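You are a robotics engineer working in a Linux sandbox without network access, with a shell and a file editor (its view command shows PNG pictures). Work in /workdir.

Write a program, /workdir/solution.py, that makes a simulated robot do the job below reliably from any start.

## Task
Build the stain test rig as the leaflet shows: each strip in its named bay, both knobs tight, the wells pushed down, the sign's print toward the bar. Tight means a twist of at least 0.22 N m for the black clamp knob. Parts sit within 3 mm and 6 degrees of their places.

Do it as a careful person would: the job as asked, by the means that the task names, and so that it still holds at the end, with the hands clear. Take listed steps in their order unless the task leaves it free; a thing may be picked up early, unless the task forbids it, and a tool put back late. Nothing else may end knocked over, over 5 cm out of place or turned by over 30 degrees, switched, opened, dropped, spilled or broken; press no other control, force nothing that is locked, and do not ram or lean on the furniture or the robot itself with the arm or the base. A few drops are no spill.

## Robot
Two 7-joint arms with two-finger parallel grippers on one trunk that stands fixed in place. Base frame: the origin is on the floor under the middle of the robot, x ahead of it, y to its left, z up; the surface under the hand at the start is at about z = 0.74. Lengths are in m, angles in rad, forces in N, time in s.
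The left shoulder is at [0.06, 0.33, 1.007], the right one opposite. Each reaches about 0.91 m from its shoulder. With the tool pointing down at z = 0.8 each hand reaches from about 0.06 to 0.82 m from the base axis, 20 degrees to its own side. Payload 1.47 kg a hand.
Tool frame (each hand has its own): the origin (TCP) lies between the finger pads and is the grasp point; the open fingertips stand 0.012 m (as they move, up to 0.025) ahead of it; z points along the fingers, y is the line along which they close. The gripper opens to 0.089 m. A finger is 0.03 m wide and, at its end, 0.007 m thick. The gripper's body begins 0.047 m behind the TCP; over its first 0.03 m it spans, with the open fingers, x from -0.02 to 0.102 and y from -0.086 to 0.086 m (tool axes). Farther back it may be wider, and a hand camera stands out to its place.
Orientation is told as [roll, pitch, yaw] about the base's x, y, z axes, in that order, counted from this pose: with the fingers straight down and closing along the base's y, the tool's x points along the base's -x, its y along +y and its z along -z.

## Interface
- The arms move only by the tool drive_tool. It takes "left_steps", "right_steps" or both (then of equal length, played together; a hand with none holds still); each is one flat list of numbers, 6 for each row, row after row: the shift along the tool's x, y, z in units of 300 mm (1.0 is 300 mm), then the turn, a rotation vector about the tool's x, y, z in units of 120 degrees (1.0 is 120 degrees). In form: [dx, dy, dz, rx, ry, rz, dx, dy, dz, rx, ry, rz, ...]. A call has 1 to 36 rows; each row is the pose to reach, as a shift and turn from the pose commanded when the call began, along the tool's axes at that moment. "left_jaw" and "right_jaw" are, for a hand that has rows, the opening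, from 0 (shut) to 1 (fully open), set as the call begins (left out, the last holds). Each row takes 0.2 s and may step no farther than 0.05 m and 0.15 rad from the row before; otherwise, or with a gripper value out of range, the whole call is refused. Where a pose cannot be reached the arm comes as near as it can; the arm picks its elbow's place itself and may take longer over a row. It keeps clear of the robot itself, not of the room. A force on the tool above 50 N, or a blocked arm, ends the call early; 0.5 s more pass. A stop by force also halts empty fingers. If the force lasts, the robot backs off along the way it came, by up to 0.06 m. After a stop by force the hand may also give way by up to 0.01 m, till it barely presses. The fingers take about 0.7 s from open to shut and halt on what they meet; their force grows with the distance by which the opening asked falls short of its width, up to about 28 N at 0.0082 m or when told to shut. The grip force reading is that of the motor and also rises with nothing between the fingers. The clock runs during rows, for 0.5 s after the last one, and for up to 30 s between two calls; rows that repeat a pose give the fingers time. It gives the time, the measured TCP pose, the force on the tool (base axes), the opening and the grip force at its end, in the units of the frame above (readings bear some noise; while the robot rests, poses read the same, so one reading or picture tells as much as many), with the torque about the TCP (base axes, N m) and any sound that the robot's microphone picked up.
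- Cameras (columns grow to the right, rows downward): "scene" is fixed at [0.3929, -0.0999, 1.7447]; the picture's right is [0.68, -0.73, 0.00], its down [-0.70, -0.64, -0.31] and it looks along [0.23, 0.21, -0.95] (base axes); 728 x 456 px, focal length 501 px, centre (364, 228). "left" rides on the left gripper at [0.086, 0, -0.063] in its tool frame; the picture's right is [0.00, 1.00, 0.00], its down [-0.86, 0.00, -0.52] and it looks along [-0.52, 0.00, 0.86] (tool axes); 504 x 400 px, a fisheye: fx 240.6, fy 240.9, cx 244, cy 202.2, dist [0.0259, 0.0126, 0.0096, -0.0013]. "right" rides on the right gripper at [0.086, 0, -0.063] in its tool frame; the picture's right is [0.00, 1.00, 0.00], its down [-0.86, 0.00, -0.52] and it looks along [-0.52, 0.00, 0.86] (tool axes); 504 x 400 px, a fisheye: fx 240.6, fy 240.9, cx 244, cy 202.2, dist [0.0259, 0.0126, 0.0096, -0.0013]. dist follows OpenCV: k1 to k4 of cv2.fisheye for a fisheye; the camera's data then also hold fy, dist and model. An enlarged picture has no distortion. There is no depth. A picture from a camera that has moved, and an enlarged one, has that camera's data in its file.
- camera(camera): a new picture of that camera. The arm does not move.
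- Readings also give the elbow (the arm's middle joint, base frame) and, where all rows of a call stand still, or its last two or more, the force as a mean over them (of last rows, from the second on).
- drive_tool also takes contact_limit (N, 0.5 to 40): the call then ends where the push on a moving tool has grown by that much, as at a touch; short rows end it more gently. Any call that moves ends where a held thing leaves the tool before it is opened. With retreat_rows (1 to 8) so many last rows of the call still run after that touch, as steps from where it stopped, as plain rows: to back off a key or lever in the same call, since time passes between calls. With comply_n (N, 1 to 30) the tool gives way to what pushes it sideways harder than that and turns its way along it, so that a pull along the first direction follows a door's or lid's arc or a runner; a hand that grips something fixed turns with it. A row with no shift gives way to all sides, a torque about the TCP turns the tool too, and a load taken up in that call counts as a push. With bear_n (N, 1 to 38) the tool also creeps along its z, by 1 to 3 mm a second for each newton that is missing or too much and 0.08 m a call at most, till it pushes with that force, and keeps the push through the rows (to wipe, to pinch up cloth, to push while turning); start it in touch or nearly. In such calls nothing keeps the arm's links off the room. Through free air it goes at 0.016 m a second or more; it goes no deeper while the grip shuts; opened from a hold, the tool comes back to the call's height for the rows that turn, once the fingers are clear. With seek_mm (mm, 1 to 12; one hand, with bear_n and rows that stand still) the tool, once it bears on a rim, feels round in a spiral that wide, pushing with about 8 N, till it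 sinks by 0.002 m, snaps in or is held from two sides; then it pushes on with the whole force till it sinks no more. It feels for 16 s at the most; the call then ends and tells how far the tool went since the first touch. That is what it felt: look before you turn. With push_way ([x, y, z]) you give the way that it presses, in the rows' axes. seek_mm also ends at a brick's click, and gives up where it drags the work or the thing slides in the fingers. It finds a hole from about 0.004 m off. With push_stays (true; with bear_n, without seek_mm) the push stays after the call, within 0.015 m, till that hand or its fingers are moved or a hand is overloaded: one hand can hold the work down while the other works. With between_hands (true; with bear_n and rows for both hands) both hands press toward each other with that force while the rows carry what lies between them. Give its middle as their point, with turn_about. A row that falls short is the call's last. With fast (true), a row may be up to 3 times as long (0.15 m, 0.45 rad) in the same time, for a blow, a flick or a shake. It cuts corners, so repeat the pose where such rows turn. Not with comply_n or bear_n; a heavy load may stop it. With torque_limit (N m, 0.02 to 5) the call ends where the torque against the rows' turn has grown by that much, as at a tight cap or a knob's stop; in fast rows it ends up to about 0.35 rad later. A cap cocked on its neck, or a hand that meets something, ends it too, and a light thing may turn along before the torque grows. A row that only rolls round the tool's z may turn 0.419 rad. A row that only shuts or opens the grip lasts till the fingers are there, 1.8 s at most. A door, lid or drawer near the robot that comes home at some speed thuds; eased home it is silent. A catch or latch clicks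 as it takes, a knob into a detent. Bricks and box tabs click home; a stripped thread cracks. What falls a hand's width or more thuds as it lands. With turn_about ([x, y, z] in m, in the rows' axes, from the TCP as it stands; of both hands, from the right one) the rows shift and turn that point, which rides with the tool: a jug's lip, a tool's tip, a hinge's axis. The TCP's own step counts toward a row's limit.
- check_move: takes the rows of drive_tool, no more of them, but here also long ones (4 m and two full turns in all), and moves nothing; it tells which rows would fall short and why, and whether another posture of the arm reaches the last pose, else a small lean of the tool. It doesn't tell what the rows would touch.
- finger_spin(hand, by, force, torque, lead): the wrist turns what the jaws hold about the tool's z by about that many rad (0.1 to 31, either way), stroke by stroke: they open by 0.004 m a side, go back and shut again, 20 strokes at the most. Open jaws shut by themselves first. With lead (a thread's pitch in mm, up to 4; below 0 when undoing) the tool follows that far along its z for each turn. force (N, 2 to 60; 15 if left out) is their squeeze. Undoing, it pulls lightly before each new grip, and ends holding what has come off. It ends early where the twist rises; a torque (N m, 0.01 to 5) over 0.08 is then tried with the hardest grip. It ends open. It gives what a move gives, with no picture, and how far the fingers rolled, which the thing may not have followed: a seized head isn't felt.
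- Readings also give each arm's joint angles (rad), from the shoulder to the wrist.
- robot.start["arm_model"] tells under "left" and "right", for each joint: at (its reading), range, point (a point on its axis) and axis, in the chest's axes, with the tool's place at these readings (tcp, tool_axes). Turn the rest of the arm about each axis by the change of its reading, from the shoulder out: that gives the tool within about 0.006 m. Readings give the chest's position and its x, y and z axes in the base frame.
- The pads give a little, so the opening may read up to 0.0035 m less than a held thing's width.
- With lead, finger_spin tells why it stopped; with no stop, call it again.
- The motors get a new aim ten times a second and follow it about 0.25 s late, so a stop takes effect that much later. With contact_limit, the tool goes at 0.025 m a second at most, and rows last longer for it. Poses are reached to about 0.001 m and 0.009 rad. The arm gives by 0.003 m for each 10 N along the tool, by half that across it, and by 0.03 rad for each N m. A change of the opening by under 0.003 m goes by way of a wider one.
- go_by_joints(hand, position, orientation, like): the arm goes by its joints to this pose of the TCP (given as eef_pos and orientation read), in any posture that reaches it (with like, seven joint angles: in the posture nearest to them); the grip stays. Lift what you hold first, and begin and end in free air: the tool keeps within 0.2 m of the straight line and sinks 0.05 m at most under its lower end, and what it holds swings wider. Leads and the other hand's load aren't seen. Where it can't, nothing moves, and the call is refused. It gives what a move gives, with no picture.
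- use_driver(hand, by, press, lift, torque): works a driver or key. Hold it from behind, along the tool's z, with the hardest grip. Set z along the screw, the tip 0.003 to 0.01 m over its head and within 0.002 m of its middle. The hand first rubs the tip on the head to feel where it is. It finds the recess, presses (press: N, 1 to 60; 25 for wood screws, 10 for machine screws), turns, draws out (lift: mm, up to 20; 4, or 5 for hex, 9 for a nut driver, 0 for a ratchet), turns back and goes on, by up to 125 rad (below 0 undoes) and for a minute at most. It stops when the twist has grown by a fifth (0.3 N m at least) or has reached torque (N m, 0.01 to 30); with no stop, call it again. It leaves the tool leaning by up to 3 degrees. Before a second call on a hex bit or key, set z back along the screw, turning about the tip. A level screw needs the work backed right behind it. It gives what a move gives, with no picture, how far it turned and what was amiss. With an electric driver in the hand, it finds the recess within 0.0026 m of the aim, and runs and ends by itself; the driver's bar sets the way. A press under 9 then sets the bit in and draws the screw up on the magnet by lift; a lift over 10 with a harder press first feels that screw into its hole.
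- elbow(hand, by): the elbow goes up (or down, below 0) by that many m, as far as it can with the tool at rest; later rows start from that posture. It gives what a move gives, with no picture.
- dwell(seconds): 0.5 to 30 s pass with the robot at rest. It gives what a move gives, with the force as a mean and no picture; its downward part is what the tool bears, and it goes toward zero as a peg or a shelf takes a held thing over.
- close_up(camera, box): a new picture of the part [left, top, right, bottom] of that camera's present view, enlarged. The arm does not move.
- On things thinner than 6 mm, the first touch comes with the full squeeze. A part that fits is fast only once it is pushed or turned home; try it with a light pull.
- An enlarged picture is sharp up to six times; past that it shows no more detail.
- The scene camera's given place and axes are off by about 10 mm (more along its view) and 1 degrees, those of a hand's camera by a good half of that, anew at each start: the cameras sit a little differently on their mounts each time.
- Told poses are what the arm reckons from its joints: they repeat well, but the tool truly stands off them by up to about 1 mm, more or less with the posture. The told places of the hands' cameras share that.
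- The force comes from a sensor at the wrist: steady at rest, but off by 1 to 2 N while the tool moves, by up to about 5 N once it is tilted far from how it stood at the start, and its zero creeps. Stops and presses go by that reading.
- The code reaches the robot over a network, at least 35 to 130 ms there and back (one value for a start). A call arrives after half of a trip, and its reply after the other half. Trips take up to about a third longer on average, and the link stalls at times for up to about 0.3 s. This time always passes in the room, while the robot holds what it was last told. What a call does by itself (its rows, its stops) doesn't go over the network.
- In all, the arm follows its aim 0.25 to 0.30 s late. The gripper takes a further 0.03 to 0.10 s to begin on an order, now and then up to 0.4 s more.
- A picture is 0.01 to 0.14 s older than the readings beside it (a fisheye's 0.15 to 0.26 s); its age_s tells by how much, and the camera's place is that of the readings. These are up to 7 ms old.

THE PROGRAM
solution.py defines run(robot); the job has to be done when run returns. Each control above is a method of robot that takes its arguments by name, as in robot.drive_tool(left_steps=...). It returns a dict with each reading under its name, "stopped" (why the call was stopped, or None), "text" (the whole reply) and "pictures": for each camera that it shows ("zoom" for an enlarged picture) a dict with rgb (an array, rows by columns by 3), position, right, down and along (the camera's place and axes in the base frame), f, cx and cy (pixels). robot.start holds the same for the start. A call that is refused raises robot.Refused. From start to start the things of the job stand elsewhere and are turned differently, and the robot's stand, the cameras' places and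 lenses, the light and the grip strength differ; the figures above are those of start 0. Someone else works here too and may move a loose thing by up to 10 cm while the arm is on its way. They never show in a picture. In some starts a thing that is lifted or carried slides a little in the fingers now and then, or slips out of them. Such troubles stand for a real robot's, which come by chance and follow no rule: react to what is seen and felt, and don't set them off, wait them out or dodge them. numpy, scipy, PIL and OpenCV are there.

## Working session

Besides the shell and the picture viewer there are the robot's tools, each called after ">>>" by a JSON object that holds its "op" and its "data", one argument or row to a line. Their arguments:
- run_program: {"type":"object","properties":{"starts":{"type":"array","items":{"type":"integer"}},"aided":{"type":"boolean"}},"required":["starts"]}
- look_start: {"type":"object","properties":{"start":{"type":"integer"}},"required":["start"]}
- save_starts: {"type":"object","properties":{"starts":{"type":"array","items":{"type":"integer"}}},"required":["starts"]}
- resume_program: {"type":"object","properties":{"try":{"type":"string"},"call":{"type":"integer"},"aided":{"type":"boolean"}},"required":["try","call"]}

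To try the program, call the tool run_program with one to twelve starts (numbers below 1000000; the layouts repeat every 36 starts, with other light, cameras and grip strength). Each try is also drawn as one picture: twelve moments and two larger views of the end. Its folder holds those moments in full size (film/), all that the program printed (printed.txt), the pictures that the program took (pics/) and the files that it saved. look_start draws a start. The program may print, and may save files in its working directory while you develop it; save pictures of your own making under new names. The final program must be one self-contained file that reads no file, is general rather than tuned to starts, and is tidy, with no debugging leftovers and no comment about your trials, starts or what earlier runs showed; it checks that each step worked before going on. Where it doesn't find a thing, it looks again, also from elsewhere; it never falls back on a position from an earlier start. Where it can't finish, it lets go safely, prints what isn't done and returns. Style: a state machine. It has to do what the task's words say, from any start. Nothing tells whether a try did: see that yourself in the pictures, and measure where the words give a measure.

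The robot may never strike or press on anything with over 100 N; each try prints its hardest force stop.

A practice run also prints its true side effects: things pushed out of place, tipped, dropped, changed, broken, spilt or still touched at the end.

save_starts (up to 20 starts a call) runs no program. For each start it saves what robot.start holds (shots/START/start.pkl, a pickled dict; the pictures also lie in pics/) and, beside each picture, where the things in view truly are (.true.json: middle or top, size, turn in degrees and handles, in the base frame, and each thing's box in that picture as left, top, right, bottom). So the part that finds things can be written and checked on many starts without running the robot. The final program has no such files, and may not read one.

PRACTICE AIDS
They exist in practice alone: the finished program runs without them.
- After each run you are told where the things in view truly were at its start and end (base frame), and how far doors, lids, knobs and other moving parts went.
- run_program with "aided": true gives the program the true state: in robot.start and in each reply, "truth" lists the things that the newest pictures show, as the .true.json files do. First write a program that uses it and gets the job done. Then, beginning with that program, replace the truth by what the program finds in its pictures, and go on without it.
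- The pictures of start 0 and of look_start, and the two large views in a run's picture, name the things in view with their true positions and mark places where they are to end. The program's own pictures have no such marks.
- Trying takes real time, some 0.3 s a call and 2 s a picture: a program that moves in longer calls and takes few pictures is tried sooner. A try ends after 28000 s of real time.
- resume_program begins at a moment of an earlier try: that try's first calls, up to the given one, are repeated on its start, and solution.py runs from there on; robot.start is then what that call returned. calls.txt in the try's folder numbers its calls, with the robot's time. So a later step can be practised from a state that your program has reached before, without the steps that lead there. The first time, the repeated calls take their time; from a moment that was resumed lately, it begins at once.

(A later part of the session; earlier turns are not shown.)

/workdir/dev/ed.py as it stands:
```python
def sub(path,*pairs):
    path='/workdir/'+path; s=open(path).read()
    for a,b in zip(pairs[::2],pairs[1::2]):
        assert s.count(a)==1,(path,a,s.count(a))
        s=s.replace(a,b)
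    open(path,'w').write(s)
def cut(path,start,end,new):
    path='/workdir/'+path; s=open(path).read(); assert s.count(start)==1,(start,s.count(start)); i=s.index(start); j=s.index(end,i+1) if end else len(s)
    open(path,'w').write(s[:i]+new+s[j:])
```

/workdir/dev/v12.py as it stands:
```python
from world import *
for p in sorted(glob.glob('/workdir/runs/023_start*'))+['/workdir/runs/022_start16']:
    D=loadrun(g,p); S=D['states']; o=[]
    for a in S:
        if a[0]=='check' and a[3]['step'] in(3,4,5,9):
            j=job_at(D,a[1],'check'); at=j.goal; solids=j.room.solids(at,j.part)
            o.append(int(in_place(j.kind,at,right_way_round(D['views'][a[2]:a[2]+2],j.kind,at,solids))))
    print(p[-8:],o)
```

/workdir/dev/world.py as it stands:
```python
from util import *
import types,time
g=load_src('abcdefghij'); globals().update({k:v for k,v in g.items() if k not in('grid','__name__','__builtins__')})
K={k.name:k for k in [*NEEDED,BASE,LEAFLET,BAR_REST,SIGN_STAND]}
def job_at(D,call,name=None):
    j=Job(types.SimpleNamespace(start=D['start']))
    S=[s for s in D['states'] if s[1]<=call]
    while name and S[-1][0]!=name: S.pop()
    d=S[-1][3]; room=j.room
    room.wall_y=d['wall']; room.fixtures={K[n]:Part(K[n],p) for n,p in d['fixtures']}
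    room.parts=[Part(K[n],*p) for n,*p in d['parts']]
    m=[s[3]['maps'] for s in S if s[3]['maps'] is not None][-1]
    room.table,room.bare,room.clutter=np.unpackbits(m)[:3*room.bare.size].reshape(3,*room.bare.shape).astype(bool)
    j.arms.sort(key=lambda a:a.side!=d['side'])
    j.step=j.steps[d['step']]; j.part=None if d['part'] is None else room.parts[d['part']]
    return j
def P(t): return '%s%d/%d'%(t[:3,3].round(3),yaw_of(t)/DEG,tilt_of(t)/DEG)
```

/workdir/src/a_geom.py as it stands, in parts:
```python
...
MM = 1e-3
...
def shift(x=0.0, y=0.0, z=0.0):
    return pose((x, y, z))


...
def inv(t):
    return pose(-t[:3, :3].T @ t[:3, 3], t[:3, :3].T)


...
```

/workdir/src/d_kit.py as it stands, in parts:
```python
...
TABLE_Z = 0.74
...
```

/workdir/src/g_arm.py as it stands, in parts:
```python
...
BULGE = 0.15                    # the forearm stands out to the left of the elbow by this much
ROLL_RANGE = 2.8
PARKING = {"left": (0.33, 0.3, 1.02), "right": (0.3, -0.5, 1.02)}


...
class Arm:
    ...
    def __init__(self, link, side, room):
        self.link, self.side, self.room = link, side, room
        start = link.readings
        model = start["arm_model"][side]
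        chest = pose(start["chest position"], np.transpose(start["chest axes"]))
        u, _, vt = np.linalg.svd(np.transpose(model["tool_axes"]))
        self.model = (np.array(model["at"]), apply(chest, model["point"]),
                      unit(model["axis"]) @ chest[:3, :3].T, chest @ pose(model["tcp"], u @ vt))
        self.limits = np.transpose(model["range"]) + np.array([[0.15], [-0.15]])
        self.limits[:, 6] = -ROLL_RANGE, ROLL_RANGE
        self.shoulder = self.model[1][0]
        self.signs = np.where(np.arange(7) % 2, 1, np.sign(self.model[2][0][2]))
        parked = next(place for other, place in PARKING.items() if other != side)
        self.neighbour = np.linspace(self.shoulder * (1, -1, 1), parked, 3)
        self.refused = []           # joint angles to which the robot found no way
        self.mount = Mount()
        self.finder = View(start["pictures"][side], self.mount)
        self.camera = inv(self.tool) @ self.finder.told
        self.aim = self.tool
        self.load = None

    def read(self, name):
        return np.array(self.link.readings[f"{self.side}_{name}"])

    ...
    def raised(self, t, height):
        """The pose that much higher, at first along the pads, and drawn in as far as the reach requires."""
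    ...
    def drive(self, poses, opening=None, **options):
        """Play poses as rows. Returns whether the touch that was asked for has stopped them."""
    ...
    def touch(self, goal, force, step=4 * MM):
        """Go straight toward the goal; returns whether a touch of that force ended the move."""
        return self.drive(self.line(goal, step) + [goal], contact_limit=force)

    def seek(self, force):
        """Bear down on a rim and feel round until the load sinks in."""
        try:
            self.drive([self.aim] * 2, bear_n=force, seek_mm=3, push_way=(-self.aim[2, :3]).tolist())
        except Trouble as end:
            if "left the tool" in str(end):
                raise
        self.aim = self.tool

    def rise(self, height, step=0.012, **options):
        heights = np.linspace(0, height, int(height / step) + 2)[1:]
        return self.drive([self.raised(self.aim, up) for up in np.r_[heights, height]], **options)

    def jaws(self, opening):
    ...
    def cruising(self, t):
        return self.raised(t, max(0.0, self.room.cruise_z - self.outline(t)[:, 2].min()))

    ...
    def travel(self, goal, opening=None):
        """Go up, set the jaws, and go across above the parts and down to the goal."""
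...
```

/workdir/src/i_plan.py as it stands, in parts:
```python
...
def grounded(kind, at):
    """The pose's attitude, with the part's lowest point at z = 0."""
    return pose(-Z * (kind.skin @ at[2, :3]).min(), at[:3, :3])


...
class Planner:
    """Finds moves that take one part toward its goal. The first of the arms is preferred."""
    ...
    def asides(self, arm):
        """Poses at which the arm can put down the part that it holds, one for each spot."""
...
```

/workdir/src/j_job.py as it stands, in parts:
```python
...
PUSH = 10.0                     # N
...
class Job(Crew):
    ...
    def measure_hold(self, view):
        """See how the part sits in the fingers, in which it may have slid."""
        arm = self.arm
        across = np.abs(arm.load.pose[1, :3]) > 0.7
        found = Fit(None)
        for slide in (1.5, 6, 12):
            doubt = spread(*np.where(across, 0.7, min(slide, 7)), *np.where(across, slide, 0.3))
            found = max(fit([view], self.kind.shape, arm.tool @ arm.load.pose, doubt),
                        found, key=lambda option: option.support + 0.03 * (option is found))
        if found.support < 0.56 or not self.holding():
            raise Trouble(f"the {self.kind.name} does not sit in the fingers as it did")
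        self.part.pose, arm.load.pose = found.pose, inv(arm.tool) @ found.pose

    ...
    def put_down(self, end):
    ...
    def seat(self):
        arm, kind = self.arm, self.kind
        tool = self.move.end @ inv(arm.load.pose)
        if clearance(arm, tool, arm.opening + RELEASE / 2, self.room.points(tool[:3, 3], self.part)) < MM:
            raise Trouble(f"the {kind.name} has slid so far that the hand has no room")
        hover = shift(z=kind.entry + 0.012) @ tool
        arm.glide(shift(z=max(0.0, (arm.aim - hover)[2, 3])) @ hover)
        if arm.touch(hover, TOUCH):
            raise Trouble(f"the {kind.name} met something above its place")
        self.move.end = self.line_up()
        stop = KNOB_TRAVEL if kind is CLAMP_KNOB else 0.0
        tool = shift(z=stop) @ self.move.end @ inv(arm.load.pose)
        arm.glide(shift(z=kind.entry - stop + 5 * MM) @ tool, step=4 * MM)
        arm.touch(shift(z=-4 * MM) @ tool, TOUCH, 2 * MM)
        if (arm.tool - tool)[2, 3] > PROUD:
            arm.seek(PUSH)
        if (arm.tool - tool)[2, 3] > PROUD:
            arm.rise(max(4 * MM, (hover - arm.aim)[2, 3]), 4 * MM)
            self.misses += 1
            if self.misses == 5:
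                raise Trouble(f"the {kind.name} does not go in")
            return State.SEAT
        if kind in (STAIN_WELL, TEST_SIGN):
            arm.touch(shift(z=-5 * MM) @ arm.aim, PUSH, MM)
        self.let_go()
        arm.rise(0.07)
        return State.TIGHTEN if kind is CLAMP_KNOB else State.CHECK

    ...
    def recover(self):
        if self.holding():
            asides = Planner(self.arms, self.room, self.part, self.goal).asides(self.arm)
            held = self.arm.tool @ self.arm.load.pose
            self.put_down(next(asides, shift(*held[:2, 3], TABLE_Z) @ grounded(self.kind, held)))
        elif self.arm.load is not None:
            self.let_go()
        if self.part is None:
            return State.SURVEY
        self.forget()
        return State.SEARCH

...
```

```bash
cd /workdir && ls tries 2>/dev/null | tail -5; ls; cat dev/x15.py; cat dev/hook.py; d=$(ls -d */025* | head -1); echo $d; cat $d/printed.txt | head -40
```

```text
dev
last.sh
mk.sh
pics
runs
shots
solution.py
src
src_v1
start0
view

def run(robot):
    j=restore(robot,'017_start6',362); a=j.arm
    D=pickle.load(open('/workdir/runs/017_start6/log.pkl','rb')); d=[s for s in D['states'] if s[1]==362 and s[0]=='carry'][0][3]
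    def sh(t): show(a,t+' off %s stopped=%s'%(((a.tool-a.aim)[:3,3]*1e3).round(1),bool(a.link.readings['stopped'])))
    a.glide(shift(-.09,0,0)@a.aim); a.touch(shift(z=-.07)@a.aim,4); sh('touch')
    for dz in (3,4,5,6,9):
        a.touch(shift(z=-dz*MM)@a.aim,10,MM); sh('press %d'%dz)
        a.rise(.006); sh('up'); a.aim=a.tool; a.touch(shift(z=-.015)@a.aim,4,2*MM)
    try: a.drive([a.aim] * 2, bear_n=10, seek_mm=3, push_way=(-a.aim[2, :3]).tolist())
    except Trouble: pass
    sh('seek'); print([k for k in a.link.readings if not k.startswith(('left','right'))]); a.aim=a.tool; a.rise(.01); sh('up')

# ---- dev hook
import pickle,time,sys,copy,traceback
np.set_printoptions(precision=4,suppress=True,linewidth=220)
_LOG=open('trace.txt','w'); _VIEWS=[]; _J=[]; _STATES=[]; _N=[0]
def _w(*a): print(*a,file=_LOG,flush=True)
_print=print
def print(*a,**k):
    if k or not str(a[0]).startswith('done'): _print(*a,**k)
    if not k: _print('>>',*a,file=_LOG)
_look=Arm.look
def _look2(self,points=None):
    v=_look(self,points); v.n=len(_VIEWS); d={k:x for k,x in v.__dict__.items() if k not in('mount','likenesses')}
    d['rgb']=cv2.imencode('.png',v.rgb)[1]; _VIEWS.append((sys._getframe(2).f_code.co_name,self.side,d,self.tool)); return v
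Arm.look=_look2
_fit=fit
def fit(views,shape,guess,doubt,solids=(),count=300):
    f=_fit(views,shape,guess,doubt,solids,count); fr=sys._getframe(1)
    while fr.f_code.co_name.startswith('<'): fr=fr.f_back
    if 'self' in fr.f_locals and isinstance(fr.f_locals['self'],Job) or fr.f_code.co_name=='pin_down':
        d=inv(guess)@f.pose; n=[k.name for k in NEEDED if k.shape is shape]
        _w('    fit',fr.f_code.co_name,n[0] if n else 'rig','v',[v.n for v in views],'sup %.2f seen %.2f'%(f.support,f.seen),(d[:3,3]*1e3).round(1),(rotvec(d)/DEG).round(1))
    return f
def _P(t): return '%s%d/%d'%(t[:3,3].round(3),yaw_of(t)/DEG,tilt_of(t)/DEG)
_ff=find_fallen
def find_fallen(*a):
    r=_ff(*a); _w('    fallen',*['%.2f%s'%(f.support,_P(f.pose)) for f in r[:3]]); return r
_call=Link.call
def _call2(self,control,**a):
    r=_call(self,control,**a); _N[0]+=1
    if r.get('stopped') or r.get('heard') or control=='finger_spin':
        h=_J[0].arm.side; _w('    call',_N[0],control,'t',r.get('clock'),str(r.get('stopped'))[:70],'HEARD %s'%r['heard'] if r.get('heard') else '',r.get('fingers rolled',''),r.get(h+'_eef_pos'),r.get(h+'_wrist_force'),r.get(h+'_grip_width'))
    return r
Link.call=_call2
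_drv=Arm.drive
def _drv2(self,poses,*a,**k):
    r=_drv(self,poses,*a,**k); e=(self.tool-self.aim)[:3,3]
    if np.linalg.norm(e)>1.6e-3: _w('    off aim',sys._getframe(1).f_code.co_name,_N[0],(e*1e3).round(1),self.read('wrist_force'))
    return r
Arm.drive=_drv2
def _wrap(name):
    f=getattr(Job,name)
    def g(self):
        _J[:]=[self]; t=time.process_time(); room=self.room; _w(name.upper(),'call',_N[0],'view',len(_VIEWS),self.arm.side,self.arm.tool[:3,3],self.arm.opening)
        _STATES.append((name,_N[0],len(_VIEWS),dict(wall=room.wall_y,fixtures=[(k.name,p.pose) for k,p in room.fixtures.items()],parts=[(p.kind.name,p.pose,p.built_in,p.sure) for p in room.parts],part=room.parts.index(self.part) if self.part in room.parts else None,side=self.arm.side,maps=np.packbits([room.table,room.bare,room.clutter]) if name in('choose','search') else None,last=self.hunt and self.hunt.last_seen,step=self.steps.index(self.step),truth=self.arm.link.readings.get('truth'),load=self.arm.load and self.arm.load.pose,tool=self.arm.tool)))
        pt=self.part
        try: r=f(self)
        except Trouble: raise
        except Exception: print('CRASH',traceback.format_exc()[-700:]); raise
        if name=='survey': _w('    wall %.3f'%room.wall_y,'rig',_P(room.rig),*[p.kind.name[:5]+_P(p.pose)+'?'*(not p.sure) for p in room.parts if not p.built_in],'cpu %.0f'%(time.process_time()-t))
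        if name=='examine': _w('    ->',_P(pt.pose),'sure' if pt.sure and pt in room.parts else 'MISTAKEN')
        if name=='choose' and r is State.APPROACH: m=self.move; _w('    plan',m.arm.side,('relay' if self.gripped_squarely else 'pinch') if self.relaying else 'offer' if m.then else '','slants %.0f %.0f'%(slant(m.start@m.hold)/DEG,slant(m.end@m.hold)/DEG),'open %.0f cost %.2f'%(m.opening*1e3,m.cost),_P(m.start),_P(m.end),'cpu %.1f'%(time.process_time()-t))
        return r
    setattr(Job,name,g)
for _s in State:
    if _s is not State.END: _wrap(_s.name.lower())
def _dump(j,robot): pickle.dump(dict(log=_VIEWS,states=_STATES,start={k:v for k,v in robot.start.items()},truth=None,fix={a.side:a.mount.fix for a in j.arms}),open('log.pkl','wb'))
def run(robot):
    j=Job(robot)
    try: j.run()
    finally: _dump(j,robot)
runs/025_start6
touch off [0.2 0.3 0. ] stopped=True t 884.1 [0.4006 0.2382 0.7847] F [ 0.3  0.9 -1.5] w 0.0033 stopped in row 11 (left hand): the force on the tool changed by as much as was asked; the commanded pose now lies on the row's line, as far along as the tool got
press 3 off [0.4 0.1 2.8] stopped=False t 885.7 [0.4008 0.238  0.7845] F [-1.2  2.1  6.9] w 0.0027
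up off [ 0.6  0.1 -0.2] stopped=False t 886.8 [0.401  0.238  0.7875] F [ 0.2  1.1 -2.2] w 0.0033
press 4 off [-0.1 -0.5  0. ] stopped=True t 889.9 [0.4009 0.2375 0.7848] F [ 0.3  0.9 -1.2] w 0.0033 stopped in row 5 (left hand): the force on the tool changed by as much as was asked; the commanded pose now lies on the row's line, as far along as the tool got
up off [-0.3 -0.3 -0.4] stopped=False t 890.9 [0.4007 0.2377 0.7904] F [ 0.3  1.1 -2.3] w 0.0033
press 5 off [ 0.2 -0.4  0. ] stopped=True t 894.5 [0.4009 0.2373 0.7846] F [ 0.   1.3 -1. ] w 0.0033 stopped in row 6 (left hand): the force on the tool changed by as much as was asked; the commanded pose now lies on the row's line, as far along as the tool got
up off [ 0.3 -0.3 -0.2] stopped=False t 895.5 [0.401  0.2374 0.7904] F [ 0.3  1.1 -2.3] w 0.0033
press 6 off [ 0.2 -0.2  0. ] stopped=True t 899.1 [0.4012 0.2372 0.7847] F [-0.1  1.1 -0.9] w 0.0033 stopped in row 6 (left hand): the force on the tool changed by as much as was asked; the commanded pose now lies on the row's line, as far along as the tool got
up off [-0.   0.1 -0.5] stopped=False t 900.1 [0.401  0.2375 0.7902] F [ 0.1  1.1 -2.4] w 0.0033
press 9 off [ 0.2 -0.5  0. ] stopped=True t 903.7 [0.4012 0.237  0.7848] F [ 0.1  1.1 -1.4] w 0.0033 stopped in row 6 (left hand): the force on the tool changed by as much as was asked; the commanded pose now lies on the row's line, as far along as the tool got
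up off [ 0.2 -0.6 -0.4] stopped=False t 904.7 [0.4012 0.2369 0.7904] F [ 0.4  1.1 -2.2] w 0.0033
seek off [ 0.9 -3.1  0. ] stopped=False t 923.8 [0.4021 0.2338 0.7846] F [1.2 1.7 5.5] w 0.0033 the left tool went since the first touch: [0.0008, -0.0031, -0.0001]
['stopped', 'text', 'clock', 'chest position', 'chest axes', 'pictures', 'arm_model', 'stopped in row 11 (left hand)', 'stopped in row 4 (left hand)', 'stopped in row 5 (left hand)', 'stopped in row 6 (left hand)', 'the left tool went since the first touch']
up off [-1.6  0.7 -3.1] stopped=False t 924.8 [0.4004 0.2345 0.7915] F [ 0.1  0.9 -2.4] w 0.0033
```

```bash
cd /workdir && cat src/a_geom.py src/b_view.py src/c_shape.py
```

```text
import itertools
from dataclasses import dataclass, field, replace
from enum import Enum, auto
from functools import cache, cached_property

import cv2
import numpy as np
from scipy import ndimage
from scipy.optimize import least_squares
from scipy.sparse.csgraph import dijkstra
from scipy.spatial import ConvexHull
from scipy.spatial.transform import Rotation

# ------------------------------------------------------------------ geometry
# A pose is a 4 x 4 matrix. Lengths are in m, angles in rad.

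MM = 1e-3
DEG = np.pi / 180
X, Y, Z = np.eye(3)
TOOL_DOWN = np.diag([-1.0, 1.0, -1.0])


def unit(v):
    v = np.asarray(v, float)
    return v / np.maximum(np.linalg.norm(v, axis=-1, keepdims=True), 1e-12)


def wrap(angle, period=2 * np.pi):
    return (angle + period / 2) % period - period / 2


def rot(vector):
    return cv2.Rodrigues(np.asarray(vector, float))[0]


def rotvec(matrix):
    return Rotation.from_matrix(matrix[:3, :3]).as_rotvec()


def pose(place=(0, 0, 0), axes=None):
    out = np.eye(4)
    out[:3, 3] = place
    if axes is not None:
        out[:3, :3] = axes
    return out


def shift(x=0.0, y=0.0, z=0.0):
    return pose((x, y, z))


def turn(vector):
    return pose(axes=rot(vector))


def level(x, y, z, yaw=0.0):
    return pose((x, y, z), rot(Z * yaw))


def twist(six):
    return pose(six[:3], rot(six[3:]))


def inv(t):
    return pose(-t[:3, :3].T @ t[:3, 3], t[:3, :3].T)


def apply(t, points):
    return np.asarray(points, float) @ t[:3, :3].T + t[:3, 3]


def yaw_of(t):
    return np.arctan2(t[1, 0], t[0, 0])


def tilt_of(t):
    return np.arccos(np.clip(t[2, 2], -1, 1))


def angle_between(a, b):
    return np.linalg.norm(rotvec(inv(a) @ b))


def apart(a, b):
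    """Level distance between two poses."""
    return np.linalg.norm(a[:2, 3] - b[:2, 3])


def flat_grid(low, high, step, z):
    """Level points, indexed by x and then y."""
    x, y = np.meshgrid(np.arange(low[0], high[0], step), np.arange(low[1], high[1], step), indexing="ij")
    return np.stack([x, y, np.full_like(x, z)], -1)


# ------------------------------------------------------------------ pictures

@dataclass
class Mount:
    """How a camera truly sits, counted from its told pose."""
    fix: np.ndarray = field(default_factory=pose)
    calibrated: bool = False


class View:
    """A picture with its lens, its camera's pose and the solids of the hand in front of it."""

    def __init__(self, picture, mount=None, hand=()):
        self.rgb = np.ascontiguousarray(picture["rgb"])
        self.size = np.array(self.rgb.shape[1::-1])
        self.focal = np.array([picture["f"], picture.get("fy", picture["f"])])
        self.centre = np.array([picture["cx"], picture["cy"]]) - 0.5
        self.dist = picture["dist"] if picture.get("model") == "fisheye" else None
        u, _, vt = np.linalg.svd(np.column_stack([picture[k] for k in ("right", "down", "along")]))
        self.told = pose(picture["position"], u @ vt)
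        self.mount = mount or Mount()
        self.hand = list(hand)
        self.likenesses = {}

    @property
    def pose(self):
        return self.told @ self.mount.fix

    @property
    def eye(self):
        return self.pose[:3, 3]

    def lens(self, q):
        """Pixels of points given in the camera's frame."""
        if self.dist is None:
            return q[..., :2] / np.maximum(q[..., 2:], 1e-4) * self.focal + self.centre
        r = np.maximum(np.hypot(q[..., 0], q[..., 1]), 1e-9)
        a = np.minimum(np.arctan2(r, q[..., 2]), 1.6)
        k, s = self.dist, a * a
        bent = a * (1 + s * (k[0] + s * (k[1] + s * (k[2] + s * k[3]))))
        return q[..., :2] * (bent / r)[..., None] * self.focal + self.centre

    def project(self, points):
        return self.lens(apply(inv(self.pose), points))

    def holds(self, pixels, border=2):
        inside = (pixels > border).all(-1) & (pixels < self.size - 1 - border).all(-1)
        if self.dist is not None:
            inside &= np.linalg.norm(pixels - self.centre, axis=-1) < 1.12 * self.focal[0] - border
        return inside

    def shows(self, points, solids=()):
        return self.holds(self.project(points)) & ~hidden(self.eye, points, self.hand + list(solids))

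    def colours(self, pixels):
        """Colours at a two-dimensional array of pixels."""
        at = np.clip(pixels, -10, 10000).astype(np.float32)
        return cv2.remap(self.rgb.astype(np.float32), at[..., 0], at[..., 1], cv2.INTER_LINEAR,
                         borderMode=cv2.BORDER_REPLICATE)

    def colours_at(self, points, solids=()):
        """Colours of those of the points that the picture shows."""
        points = points[self.shows(points, solids)]
        return self.colours(self.project(points)[None])[0] if len(points) else np.zeros((0, 3))

    @cached_property
    def clear(self):
        """For each pixel of a fisheye picture, whether it looks past the hand."""
        angles = np.linspace(0, 1.6, 100)
        radii = self.lens(np.outer(np.sin(angles), X) + np.outer(np.cos(angles), Z))[:, 0] - self.centre[0]
        pixels = np.stack(np.meshgrid(*(np.arange(1.5, n, 4) for n in self.size)), -1)
        out = pixels - self.centre
        angle = np.interp(np.linalg.norm(out, axis=-1), radii, angles)[..., None]
        rays = np.concatenate([unit(out) * np.sin(angle), np.cos(angle)], -1)
        clear = self.holds(pixels) & ~hidden(self.eye, apply(self.pose, 0.3 * rays), self.hand)
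        return cv2.resize(clear.astype(np.float32), self.size.tolist(), interpolation=cv2.INTER_NEAREST)

    @cached_property
    def tint(self):
        """The picture's colours, counted from the table's, which shades off slowly from its commonest."""
        ground = flat_grid((0.25, self.eye[1] - 0.4), (0.8, self.eye[1] + 0.4), 15 * MM, TABLE_Z)
        seen = tints(self.colours_at(ground.reshape(-1, 3)))
        alike = np.array([resemblance(seen, (t, (0.03, 0.03, 0.2))) for t in seen[::5]])
        common = np.average(seen, 0, alike[np.argmax(alike.sum(1))])
        tint = (tints(cv2.GaussianBlur(self.rgb.astype(np.float32), (0, 0), 0.7)) - common).astype(np.float32)
        small = cv2.resize(tint, None, fx=0.25, fy=0.25, interpolation=cv2.INTER_AREA)
        shade = np.zeros_like(small)
        for _ in range(12):
            weight = resemblance(small, (shade, (0.025, 0.03, 0.12)))[..., None] ** 2
            shade = (ndimage.gaussian_filter(weight * small, (5, 5, 0))
                     / (ndimage.gaussian_filter(weight, (5, 5, 0)) + 0.02))
            shade = np.minimum(shade, (0.2, 0.25, 0.2))
        return tint - cv2.resize(shade.astype(np.float32), self.size.tolist())

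    def likeness(self, colour):
        if colour not in self.likenesses:
            self.likenesses[colour] = resemblance(self.tint, colour)
        return self.likenesses[colour]


def tints(rgb):
    """Redness, yellowness and brightness, on a scale on which the light only adds to them."""
    red, green, blue = np.moveaxis(np.log(rgb + 4.0), -1, 0)
    return np.stack([red - green, green - blue, green], -1)


def resemblance(tint, colour):
    """From 0 to 1. A colour is a tint and how far each of its three numbers may vary."""
    return 1 / (1 + (((tint - colour[0]) / colour[1]) ** 2).sum(-1) ** 2 / 4)


def likeness(views, colour, points):
    """How like a colour the points look, as a mean over the views, of which near ones count most."""
    total, weight = 0.0, 0.02
    for view in views:
        local = apply(inv(view.pose), points).astype(np.float32)
        column, row = np.moveaxis(np.clip(np.rint(view.lens(local)).astype(int), 0, view.size - 1), -1, 0)
        share = view.clear[row, column] / (1 + ((local ** 2).sum(-1) / 0.14) ** 4)
        total, weight = total + share * view.likeness(colour)[row, column], weight + share
    return total / weight


def hidden(eye, points, solids):
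    """Which points lie behind or in one of the convex solids, each given by its planes."""
    out = np.zeros(points.shape[:-1], bool)
    for planes in solids:
        near = planes[:, :3] @ eye + planes[:, 3] + 0.2 * MM
        far = points @ planes[:, :3].T + planes[:, 3] + 0.2 * MM
        cross = near / np.where(near == far, 1e-12, near - far)
        enter = np.where(near > far, cross, 0).max(-1)
        leave = np.where(near < far, cross, 1).min(-1)
        out |= np.maximum(enter, 0) < np.minimum(leave, 1)
    return out


# ------------------------------------------------------------------ shapes

# A tone is the way in which the colour changes from a body to what lies behind it.
ANY = (0.0, 0.0, 0.0)
DARK = (0.58, 0.58, 0.58)
RED = (-0.7, 0.6, 0.4)
YELLOW = (-0.35, -0.35, 0.87)


class Shape:
    """Edges to look for in pictures, and convex solids that hide what is behind them.

    An edge is five vectors: its two ends, the normals of its two faces, and its tone.
    """

    def __init__(self, edges=(), solids=(), creases=True):
        self.edges = np.array(edges, float).reshape(-1, 5, 3)
        self.solids = list(solids)
        self.creases = np.broadcast_to(creases, len(self.edges))

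    def __add__(self, other):
        return Shape(np.concatenate([self.edges, other.edges]), self.solids + other.solids,
                     np.concatenate([self.creases, other.creases]))

    def at(self, t):
        edges = self.edges.copy()
        edges[:, :2] = apply(t, edges[:, :2])
        edges[:, 2:4] = edges[:, 2:4] @ t[:3, :3].T
        return Shape(edges, [planes @ inv(t) for planes in self.solids], self.creases)

    def blank(self):
        return Shape(solids=self.solids)

    def skin(self, step):
        """Points all over the solids, about that far apart."""
        ends = self.edges[:, :2].reshape(-1, 3)
        points = [np.linspace(a, b, int(np.linalg.norm(b - a) / step) + 2) for a, b in self.edges[:, :2]]
        grid = lattice(np.ptp(ends, axis=0), (ends.min(0) + ends.max(0)) / 2, step, inside=True)
        for planes in self.solids:
            depth = -(grid @ planes[:, :3].T + planes[:, 3]).max(1)
            points.append(grid[(depth > -0.1 * MM) & (depth < 0.7 * step)])
        points = np.vstack(points)
        return points[np.unique(np.rint(points / (0.7 * step)), axis=0, return_index=True)[1]]

    def outline(self, eye, count):
        """About `count` edge points that face the eye, with directions, outward ways and tones."""
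        facing = np.einsum("nfk,nk->nf", self.edges[:, 2:4], unit(eye - self.edges[:, 0]))
        sharp = (self.edges[:, 2] * self.edges[:, 3]).sum(1) < 0.8
        rim = (facing[:, 0] > 0) != (facing[:, 1] > 0)
        keep = rim | (self.creases & sharp & (facing.min(1) > 0.08))
        edges, rim = self.edges[keep], rim[keep]
        way = edges[:, 1] - edges[:, 0]
        ends = np.r_[0, np.cumsum(np.linalg.norm(way, axis=1))]
        shares = (np.arange(count if len(edges) else 0) + 0.5) / count
        along = np.interp(shares * ends[-1], ends, np.arange(len(ends)))
        i = along.astype(int)
        return (edges[i, 0] + way[i] * (along - i)[:, None], unit(way[i]),
                unit(edges[i, 2] + edges[i, 3]), edges[i, 4] * rim[i, None])


def solid(vertices, tone=ANY, creases=True):
    vertices = np.asarray(vertices, float)
    hull = ConvexHull(vertices)
    normals = hull.equations[:, :3]
    edges = [(*vertices[np.delete(corners, k)], normals[i], normals[j], tone)
             for i, (corners, others) in enumerate(zip(hull.simplices, hull.neighbors))
             for k, j in enumerate(others) if j > i and normals[i] @ normals[j] < 0.99999]
    return Shape(edges, [np.unique(hull.equations.round(7), axis=0)], creases)


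def corners(size, middle=(0, 0, 0)):
    return np.array(list(itertools.product((-0.5, 0.5), repeat=3))) * size + middle


def ring(radius, z=0.0, count=40):
    a = np.arange(count) * 2 * np.pi / count
    return np.column_stack([radius * np.cos(a), radius * np.sin(a), np.full(count, z)])


def lathe(profile, tone=ANY, count=40):
    return solid(np.vstack([ring(r, z, count) for r, z in profile]), tone)


def bore(radius, z):
    """The mouth of a round hole in a face at height z, which looks away from z = 0."""
    a = ring(radius, z)
    return Shape([(p, q, Z * np.sign(z), -unit((p + q) * (1, 1, 0)), ANY)
                  for p, q in zip(a, np.roll(a, 1, 0))])


def together(shapes):
    return sum(shapes, Shape())


def lattice(size, middle=(0, 0, 0), step=5 * MM, inside=False):
    """Points on the faces of a box, or all through it."""
    axes = [np.linspace(-0.5, 0.5, int(np.ceil(s / step)) + 1) for s in size]
    grid = np.stack(np.meshgrid(*axes), -1).reshape(-1, 3)
    return grid[(np.abs(grid).max(1) > 0.499) | inside] * size + middle
```

```bash
cd /workdir && cat > /tmp/e1.py <<'EOF'
import sys; sys.path.insert(0,'dev')
from ed import *
sub('src/g_arm.py','''        """Bear down on a rim and feel round until the load sinks in."""
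        try:''','''        """Bear down on a rim and feel round until the load sinks in; then ease off."""
        free = self.read("wrist_force")
        try:''',
'''                raise
        self.aim = self.tool

    def rise''','''                raise
        self.aim = shift(z=GIVE * (free - self.read("wrist_force"))[2]) @ self.tool
        self.drive([self.tool] * 2)

    def rise''',
'''        return self.drive([self.raised(self.aim, up) for up in np.r_[heights, height]], **options)
''','''        touched = self.drive([self.raised(self.aim, up) for up in np.r_[heights, height]], **options)
        self.aim = self.tool
        return touched
''',
'''ROLL_RANGE = 2.8
''','''ROLL_RANGE = 2.8
GIVE = 0.3 * MM                 # the arm yields by this much for each newton
''')
sub('src/j_job.py','''        arm = self.arm
        tool = end @ inv(arm.load.pose)
        arm.travel(arm.cruising(tool))
        if not arm.touch''','''        self.arm.travel(self.arm.cruising(end @ inv(self.arm.load.pose)))
        self.lower(end)

    def put_aside(self):
        """Put the held part on a free spot or, if the arm finds no way to one, on whatever is below it."""
        for end in Planner(self.arms, self.room, self.part, self.goal).asides(self.arm):
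            try:
                return self.put_down(end)
            except NoWay:
                continue
        held = self.arm.tool @ self.arm.load.pose
        return self.lower(shift(*held[:2, 3], TABLE_Z) @ grounded(self.kind, held))

    def lower(self, end):
        arm = self.arm
        tool = end @ inv(arm.load.pose)
        if not arm.touch''',
'''            asides = Planner(self.arms, self.room, self.part, self.goal).asides(self.arm)
            held = self.arm.tool @ self.arm.load.pose
            self.put_down(next(asides, shift(*held[:2, 3], TABLE_Z) @ grounded(self.kind, held)))
''','''            self.put_aside()
''',
'arm.touch(shift(z=-5 * MM) @ arm.aim, PUSH, MM)','arm.touch(shift(z=-8 * MM) @ arm.aim, PUSH, MM)')
EOF
python /tmp/e1.py && ./mk.sh dev/hook.py && (time python dev/v12.py 2>&1 | tail -30)
```

```text
_start23 [1, 1, 1, 1]
_start24 [1, 1, 1, 1]
_start25 [1, 1, 1]
_start26 [1, 1, 1, 1]
_start27 [1, 1, 1, 1]
_start28 [1, 1, 1, 1]
_start29 [1, 1, 1, 1]
_start30 [1, 1, 1, 1]
_start31 [1, 1, 1, 1]
_start32 [1, 1, 1, 1]
_start33 [1, 1, 1, 1]
_start34 [1, 1, 1, 1]
_start16 [0, 1, 1]
real	0m8.837s
user	0m7.574s
sys	0m0.629s
```

```bash
cd /workdir && cat dev/p3.py && (time timeout 560 python dev/p3.py 2>&1 | tail -70)
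```

```text
from world import *
F=pickle.load(open('dev/fallsa.pkl','rb'))+pickle.load(open('dev/fallsb.pkl','rb')); Ds={}
def setup(name,kn,at,things,built):
    s=name.split('.')[0]
    if s not in Ds: Ds[s]=pickle.load(open(f'runs/017_start{s}/log.pkl','rb'))
    D=Ds[s]; j=job_at(D,[x[1] for x in D['states'] if x[0]=='choose'][0]); room=j.room
    room.parts=[Part(K[n],p) for n,p in things if K[n] in NEEDED]
    for p,b in zip(room.parts,built): p.built_in=b
    j.part=Part(K[kn],settled(K[kn],at)); room.parts.append(j.part)
    return j
if __name__=='__main__':
  for name,kn,at,things,built in F:
    if len(sys.argv)>1 and not any(a in kn or a==name for a in sys.argv[1:]): continue
    j=setup(name,kn,at,things,built); kind=K[kn]; room=j.room; goal=room.rig@[s for s in j.steps if s.kind is kind][0].place
    # only things that were there before the part fell matter; clear fallen ones off the rig
    room.parts=[p for p in room.parts if p is j.part or p.built_in or np.abs(apply(inv(room.rig),p.pose[:3,3])[:2]/(.24,.14)).max()>1]
    o=[]; t=time.time()
    for k in range(4):
        pl=Planner(j.arms,room,j.part,goal); f=pl.first_move(j.part.pose,0); m=f or pl.first_move(j.part.pose,1) or pl.first_move(j.part.pose,2) or pl.pinch_move()
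        if not m: o.append('NONE'); break
        sq=m.grip in kind.grips
        o.append('%s%s%.0f %.0f/%.0f'%('F' if f else 'r' if sq else 'p',m.arm.side[0].upper(),m.grip.width*1e3,slant(m.start@m.hold)/DEG,slant(m.end@m.hold)/DEG)+('' if f else '>%.0f'%(tilt_of(m.end)/DEG)))
        if f: break
        j.part.pose=on_table(kind,m.end)
    print(name,kn[:5],'%.0f z%.0f'%(tilt_of(at)/DEG,(at[2,3]-TABLE_Z)*1e3),', '.join(o),'%.0fs'%(time.time()-t),end=' | ',flush=True)
4.0 clamp 0 z45 FL46 0/0 0s | 4.1 knob 1 z25 FL35 1/0 1s | 4.2 knob 1 z25 FL35 0/1 2s | 4.3 well 180 z68 FL30 0/0 0s | 4.4 well 60 z20 rL30 24/36>0, FL30 0/0 2s | 4.5 well 0 z68 FL30 0/0 1s | 4.6 sign 106 z10 FL80 16/48 0s | 5.0 plast 1 z11 FL50 1/0 0s | 5.1 clamp 24 z39 FL46 39/32 0s | 5.2 knob 171 z13 rL35 50/33>90, FL35 66/24 1s | 5.4 well 0 z18 FL30 0/0 0s | 5.5 well 55 z49 FL30 34/23 1s | 5.6 well 87 z14 rR30 50/37>0, FL30 0/0 1s | 5.7 sign 91 z12 rL60 1/8>90, FR80 0/48 5s | 6.0 clamp 10 z57 FL46 9/4 0s | 6.2 knob 90 z17 pR38 0/0>90, FL35 66/24 6s | 6.3 well 0 z33 FL30 8/8 2s | 6.4 well 0 z33 FL30 0/0 1s | 6.5 well 13 z68 FL30 8/5 0s | 6.6 sign 88 z1 FL80 0/48 0s | 7.0 plast 1 z11 FL50 1/0 0s | 7.1 compo 1 z12 FL50 8/7 0s | 7.2 knob 0 z12 FR35 0/0 0s | 7.3 knob 90 z17 rR35 24/66>180, rR35 58/32>90, FL35 66/24 15s | 7.4 well 42 z61 FL30 18/25 2s | 7.5 well 60 z61 FL30 40/20 0s | 7.6 well 89 z15 rR30 50/39>0, FR30 0/0 2s | 7.7 sign 3 z42 FL3 3/0 0s | 8.0 knob 89 z18 NONE 4s | 8.1 knob 179 z10 pR19 0/0>179, rR35 58/32>90, FL35 66/24 17s | 8.2 well 1 z17 FL30 1/0 2s | 8.3 well 0 z33 FR30 0/0 1s | 8.4 well 2 z17 FR30 2/0 1s | 8.5 sign 76 z8 pL62 0/0>76, FL80 0/48 2s | 9.0 compo 1 z27 FL50 1/0 0s | 9.1 clamp 0 z32 FL46 0/0 1s | 9.3 knob 179 z10 rR35 59/32>90, FL35 66/24 2s | 9.4 well 55 z51 FL30 34/23 0s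 | 9.5 well 0 z55 FR30 0/0 0s | 9.6 well 0 z18 FR30 0/0 1s | 9.7 sign 42 z22 rL80 16/26>0, FL3 0/0 1s | 10.0 plast 1 z11 FL50 1/1 0s | 10.1 pine  1 z33 FL50 0/1 0s | 10.2 compo 1 z38 FR50 1/1 0s | 10.3 clamp 17 z48 FL46 16/1 0s | 10.4 knob 159 z30 rL35 43/38>90, FR35 66/24 1s | 10.5 knob 179 z11 rR35 58/31>90, FR35 66/24 2s | 10.6 well 86 z15 rL30 21/70>0, FL30 0/0 2s | 10.7 well 91 z28 rL30 18/75>0, FR30 0/0 1s | 10.8 well 91 z13 rR30 19/75>0, FR30 0/0 1s | 10.9 sign 91 z9 rR60 50/28>90, FL3 50/40 0s | 11.1 knob 179 z11 rR35 58/32>90, FR35 66/24 2s | 11.2 well 91 z14 rR30 13/1>90, FR30 66/24 2s | 11.3 well 0 z19 FR30 1/0 0s | 11.4 well 91 z14 rR30 19/75>0, FR30 0/0 1s | 11.5 sign 81 z8 FL80 10/48 0s | 
real	1m30.176s
user	1m29.828s
sys	0m0.264s
```

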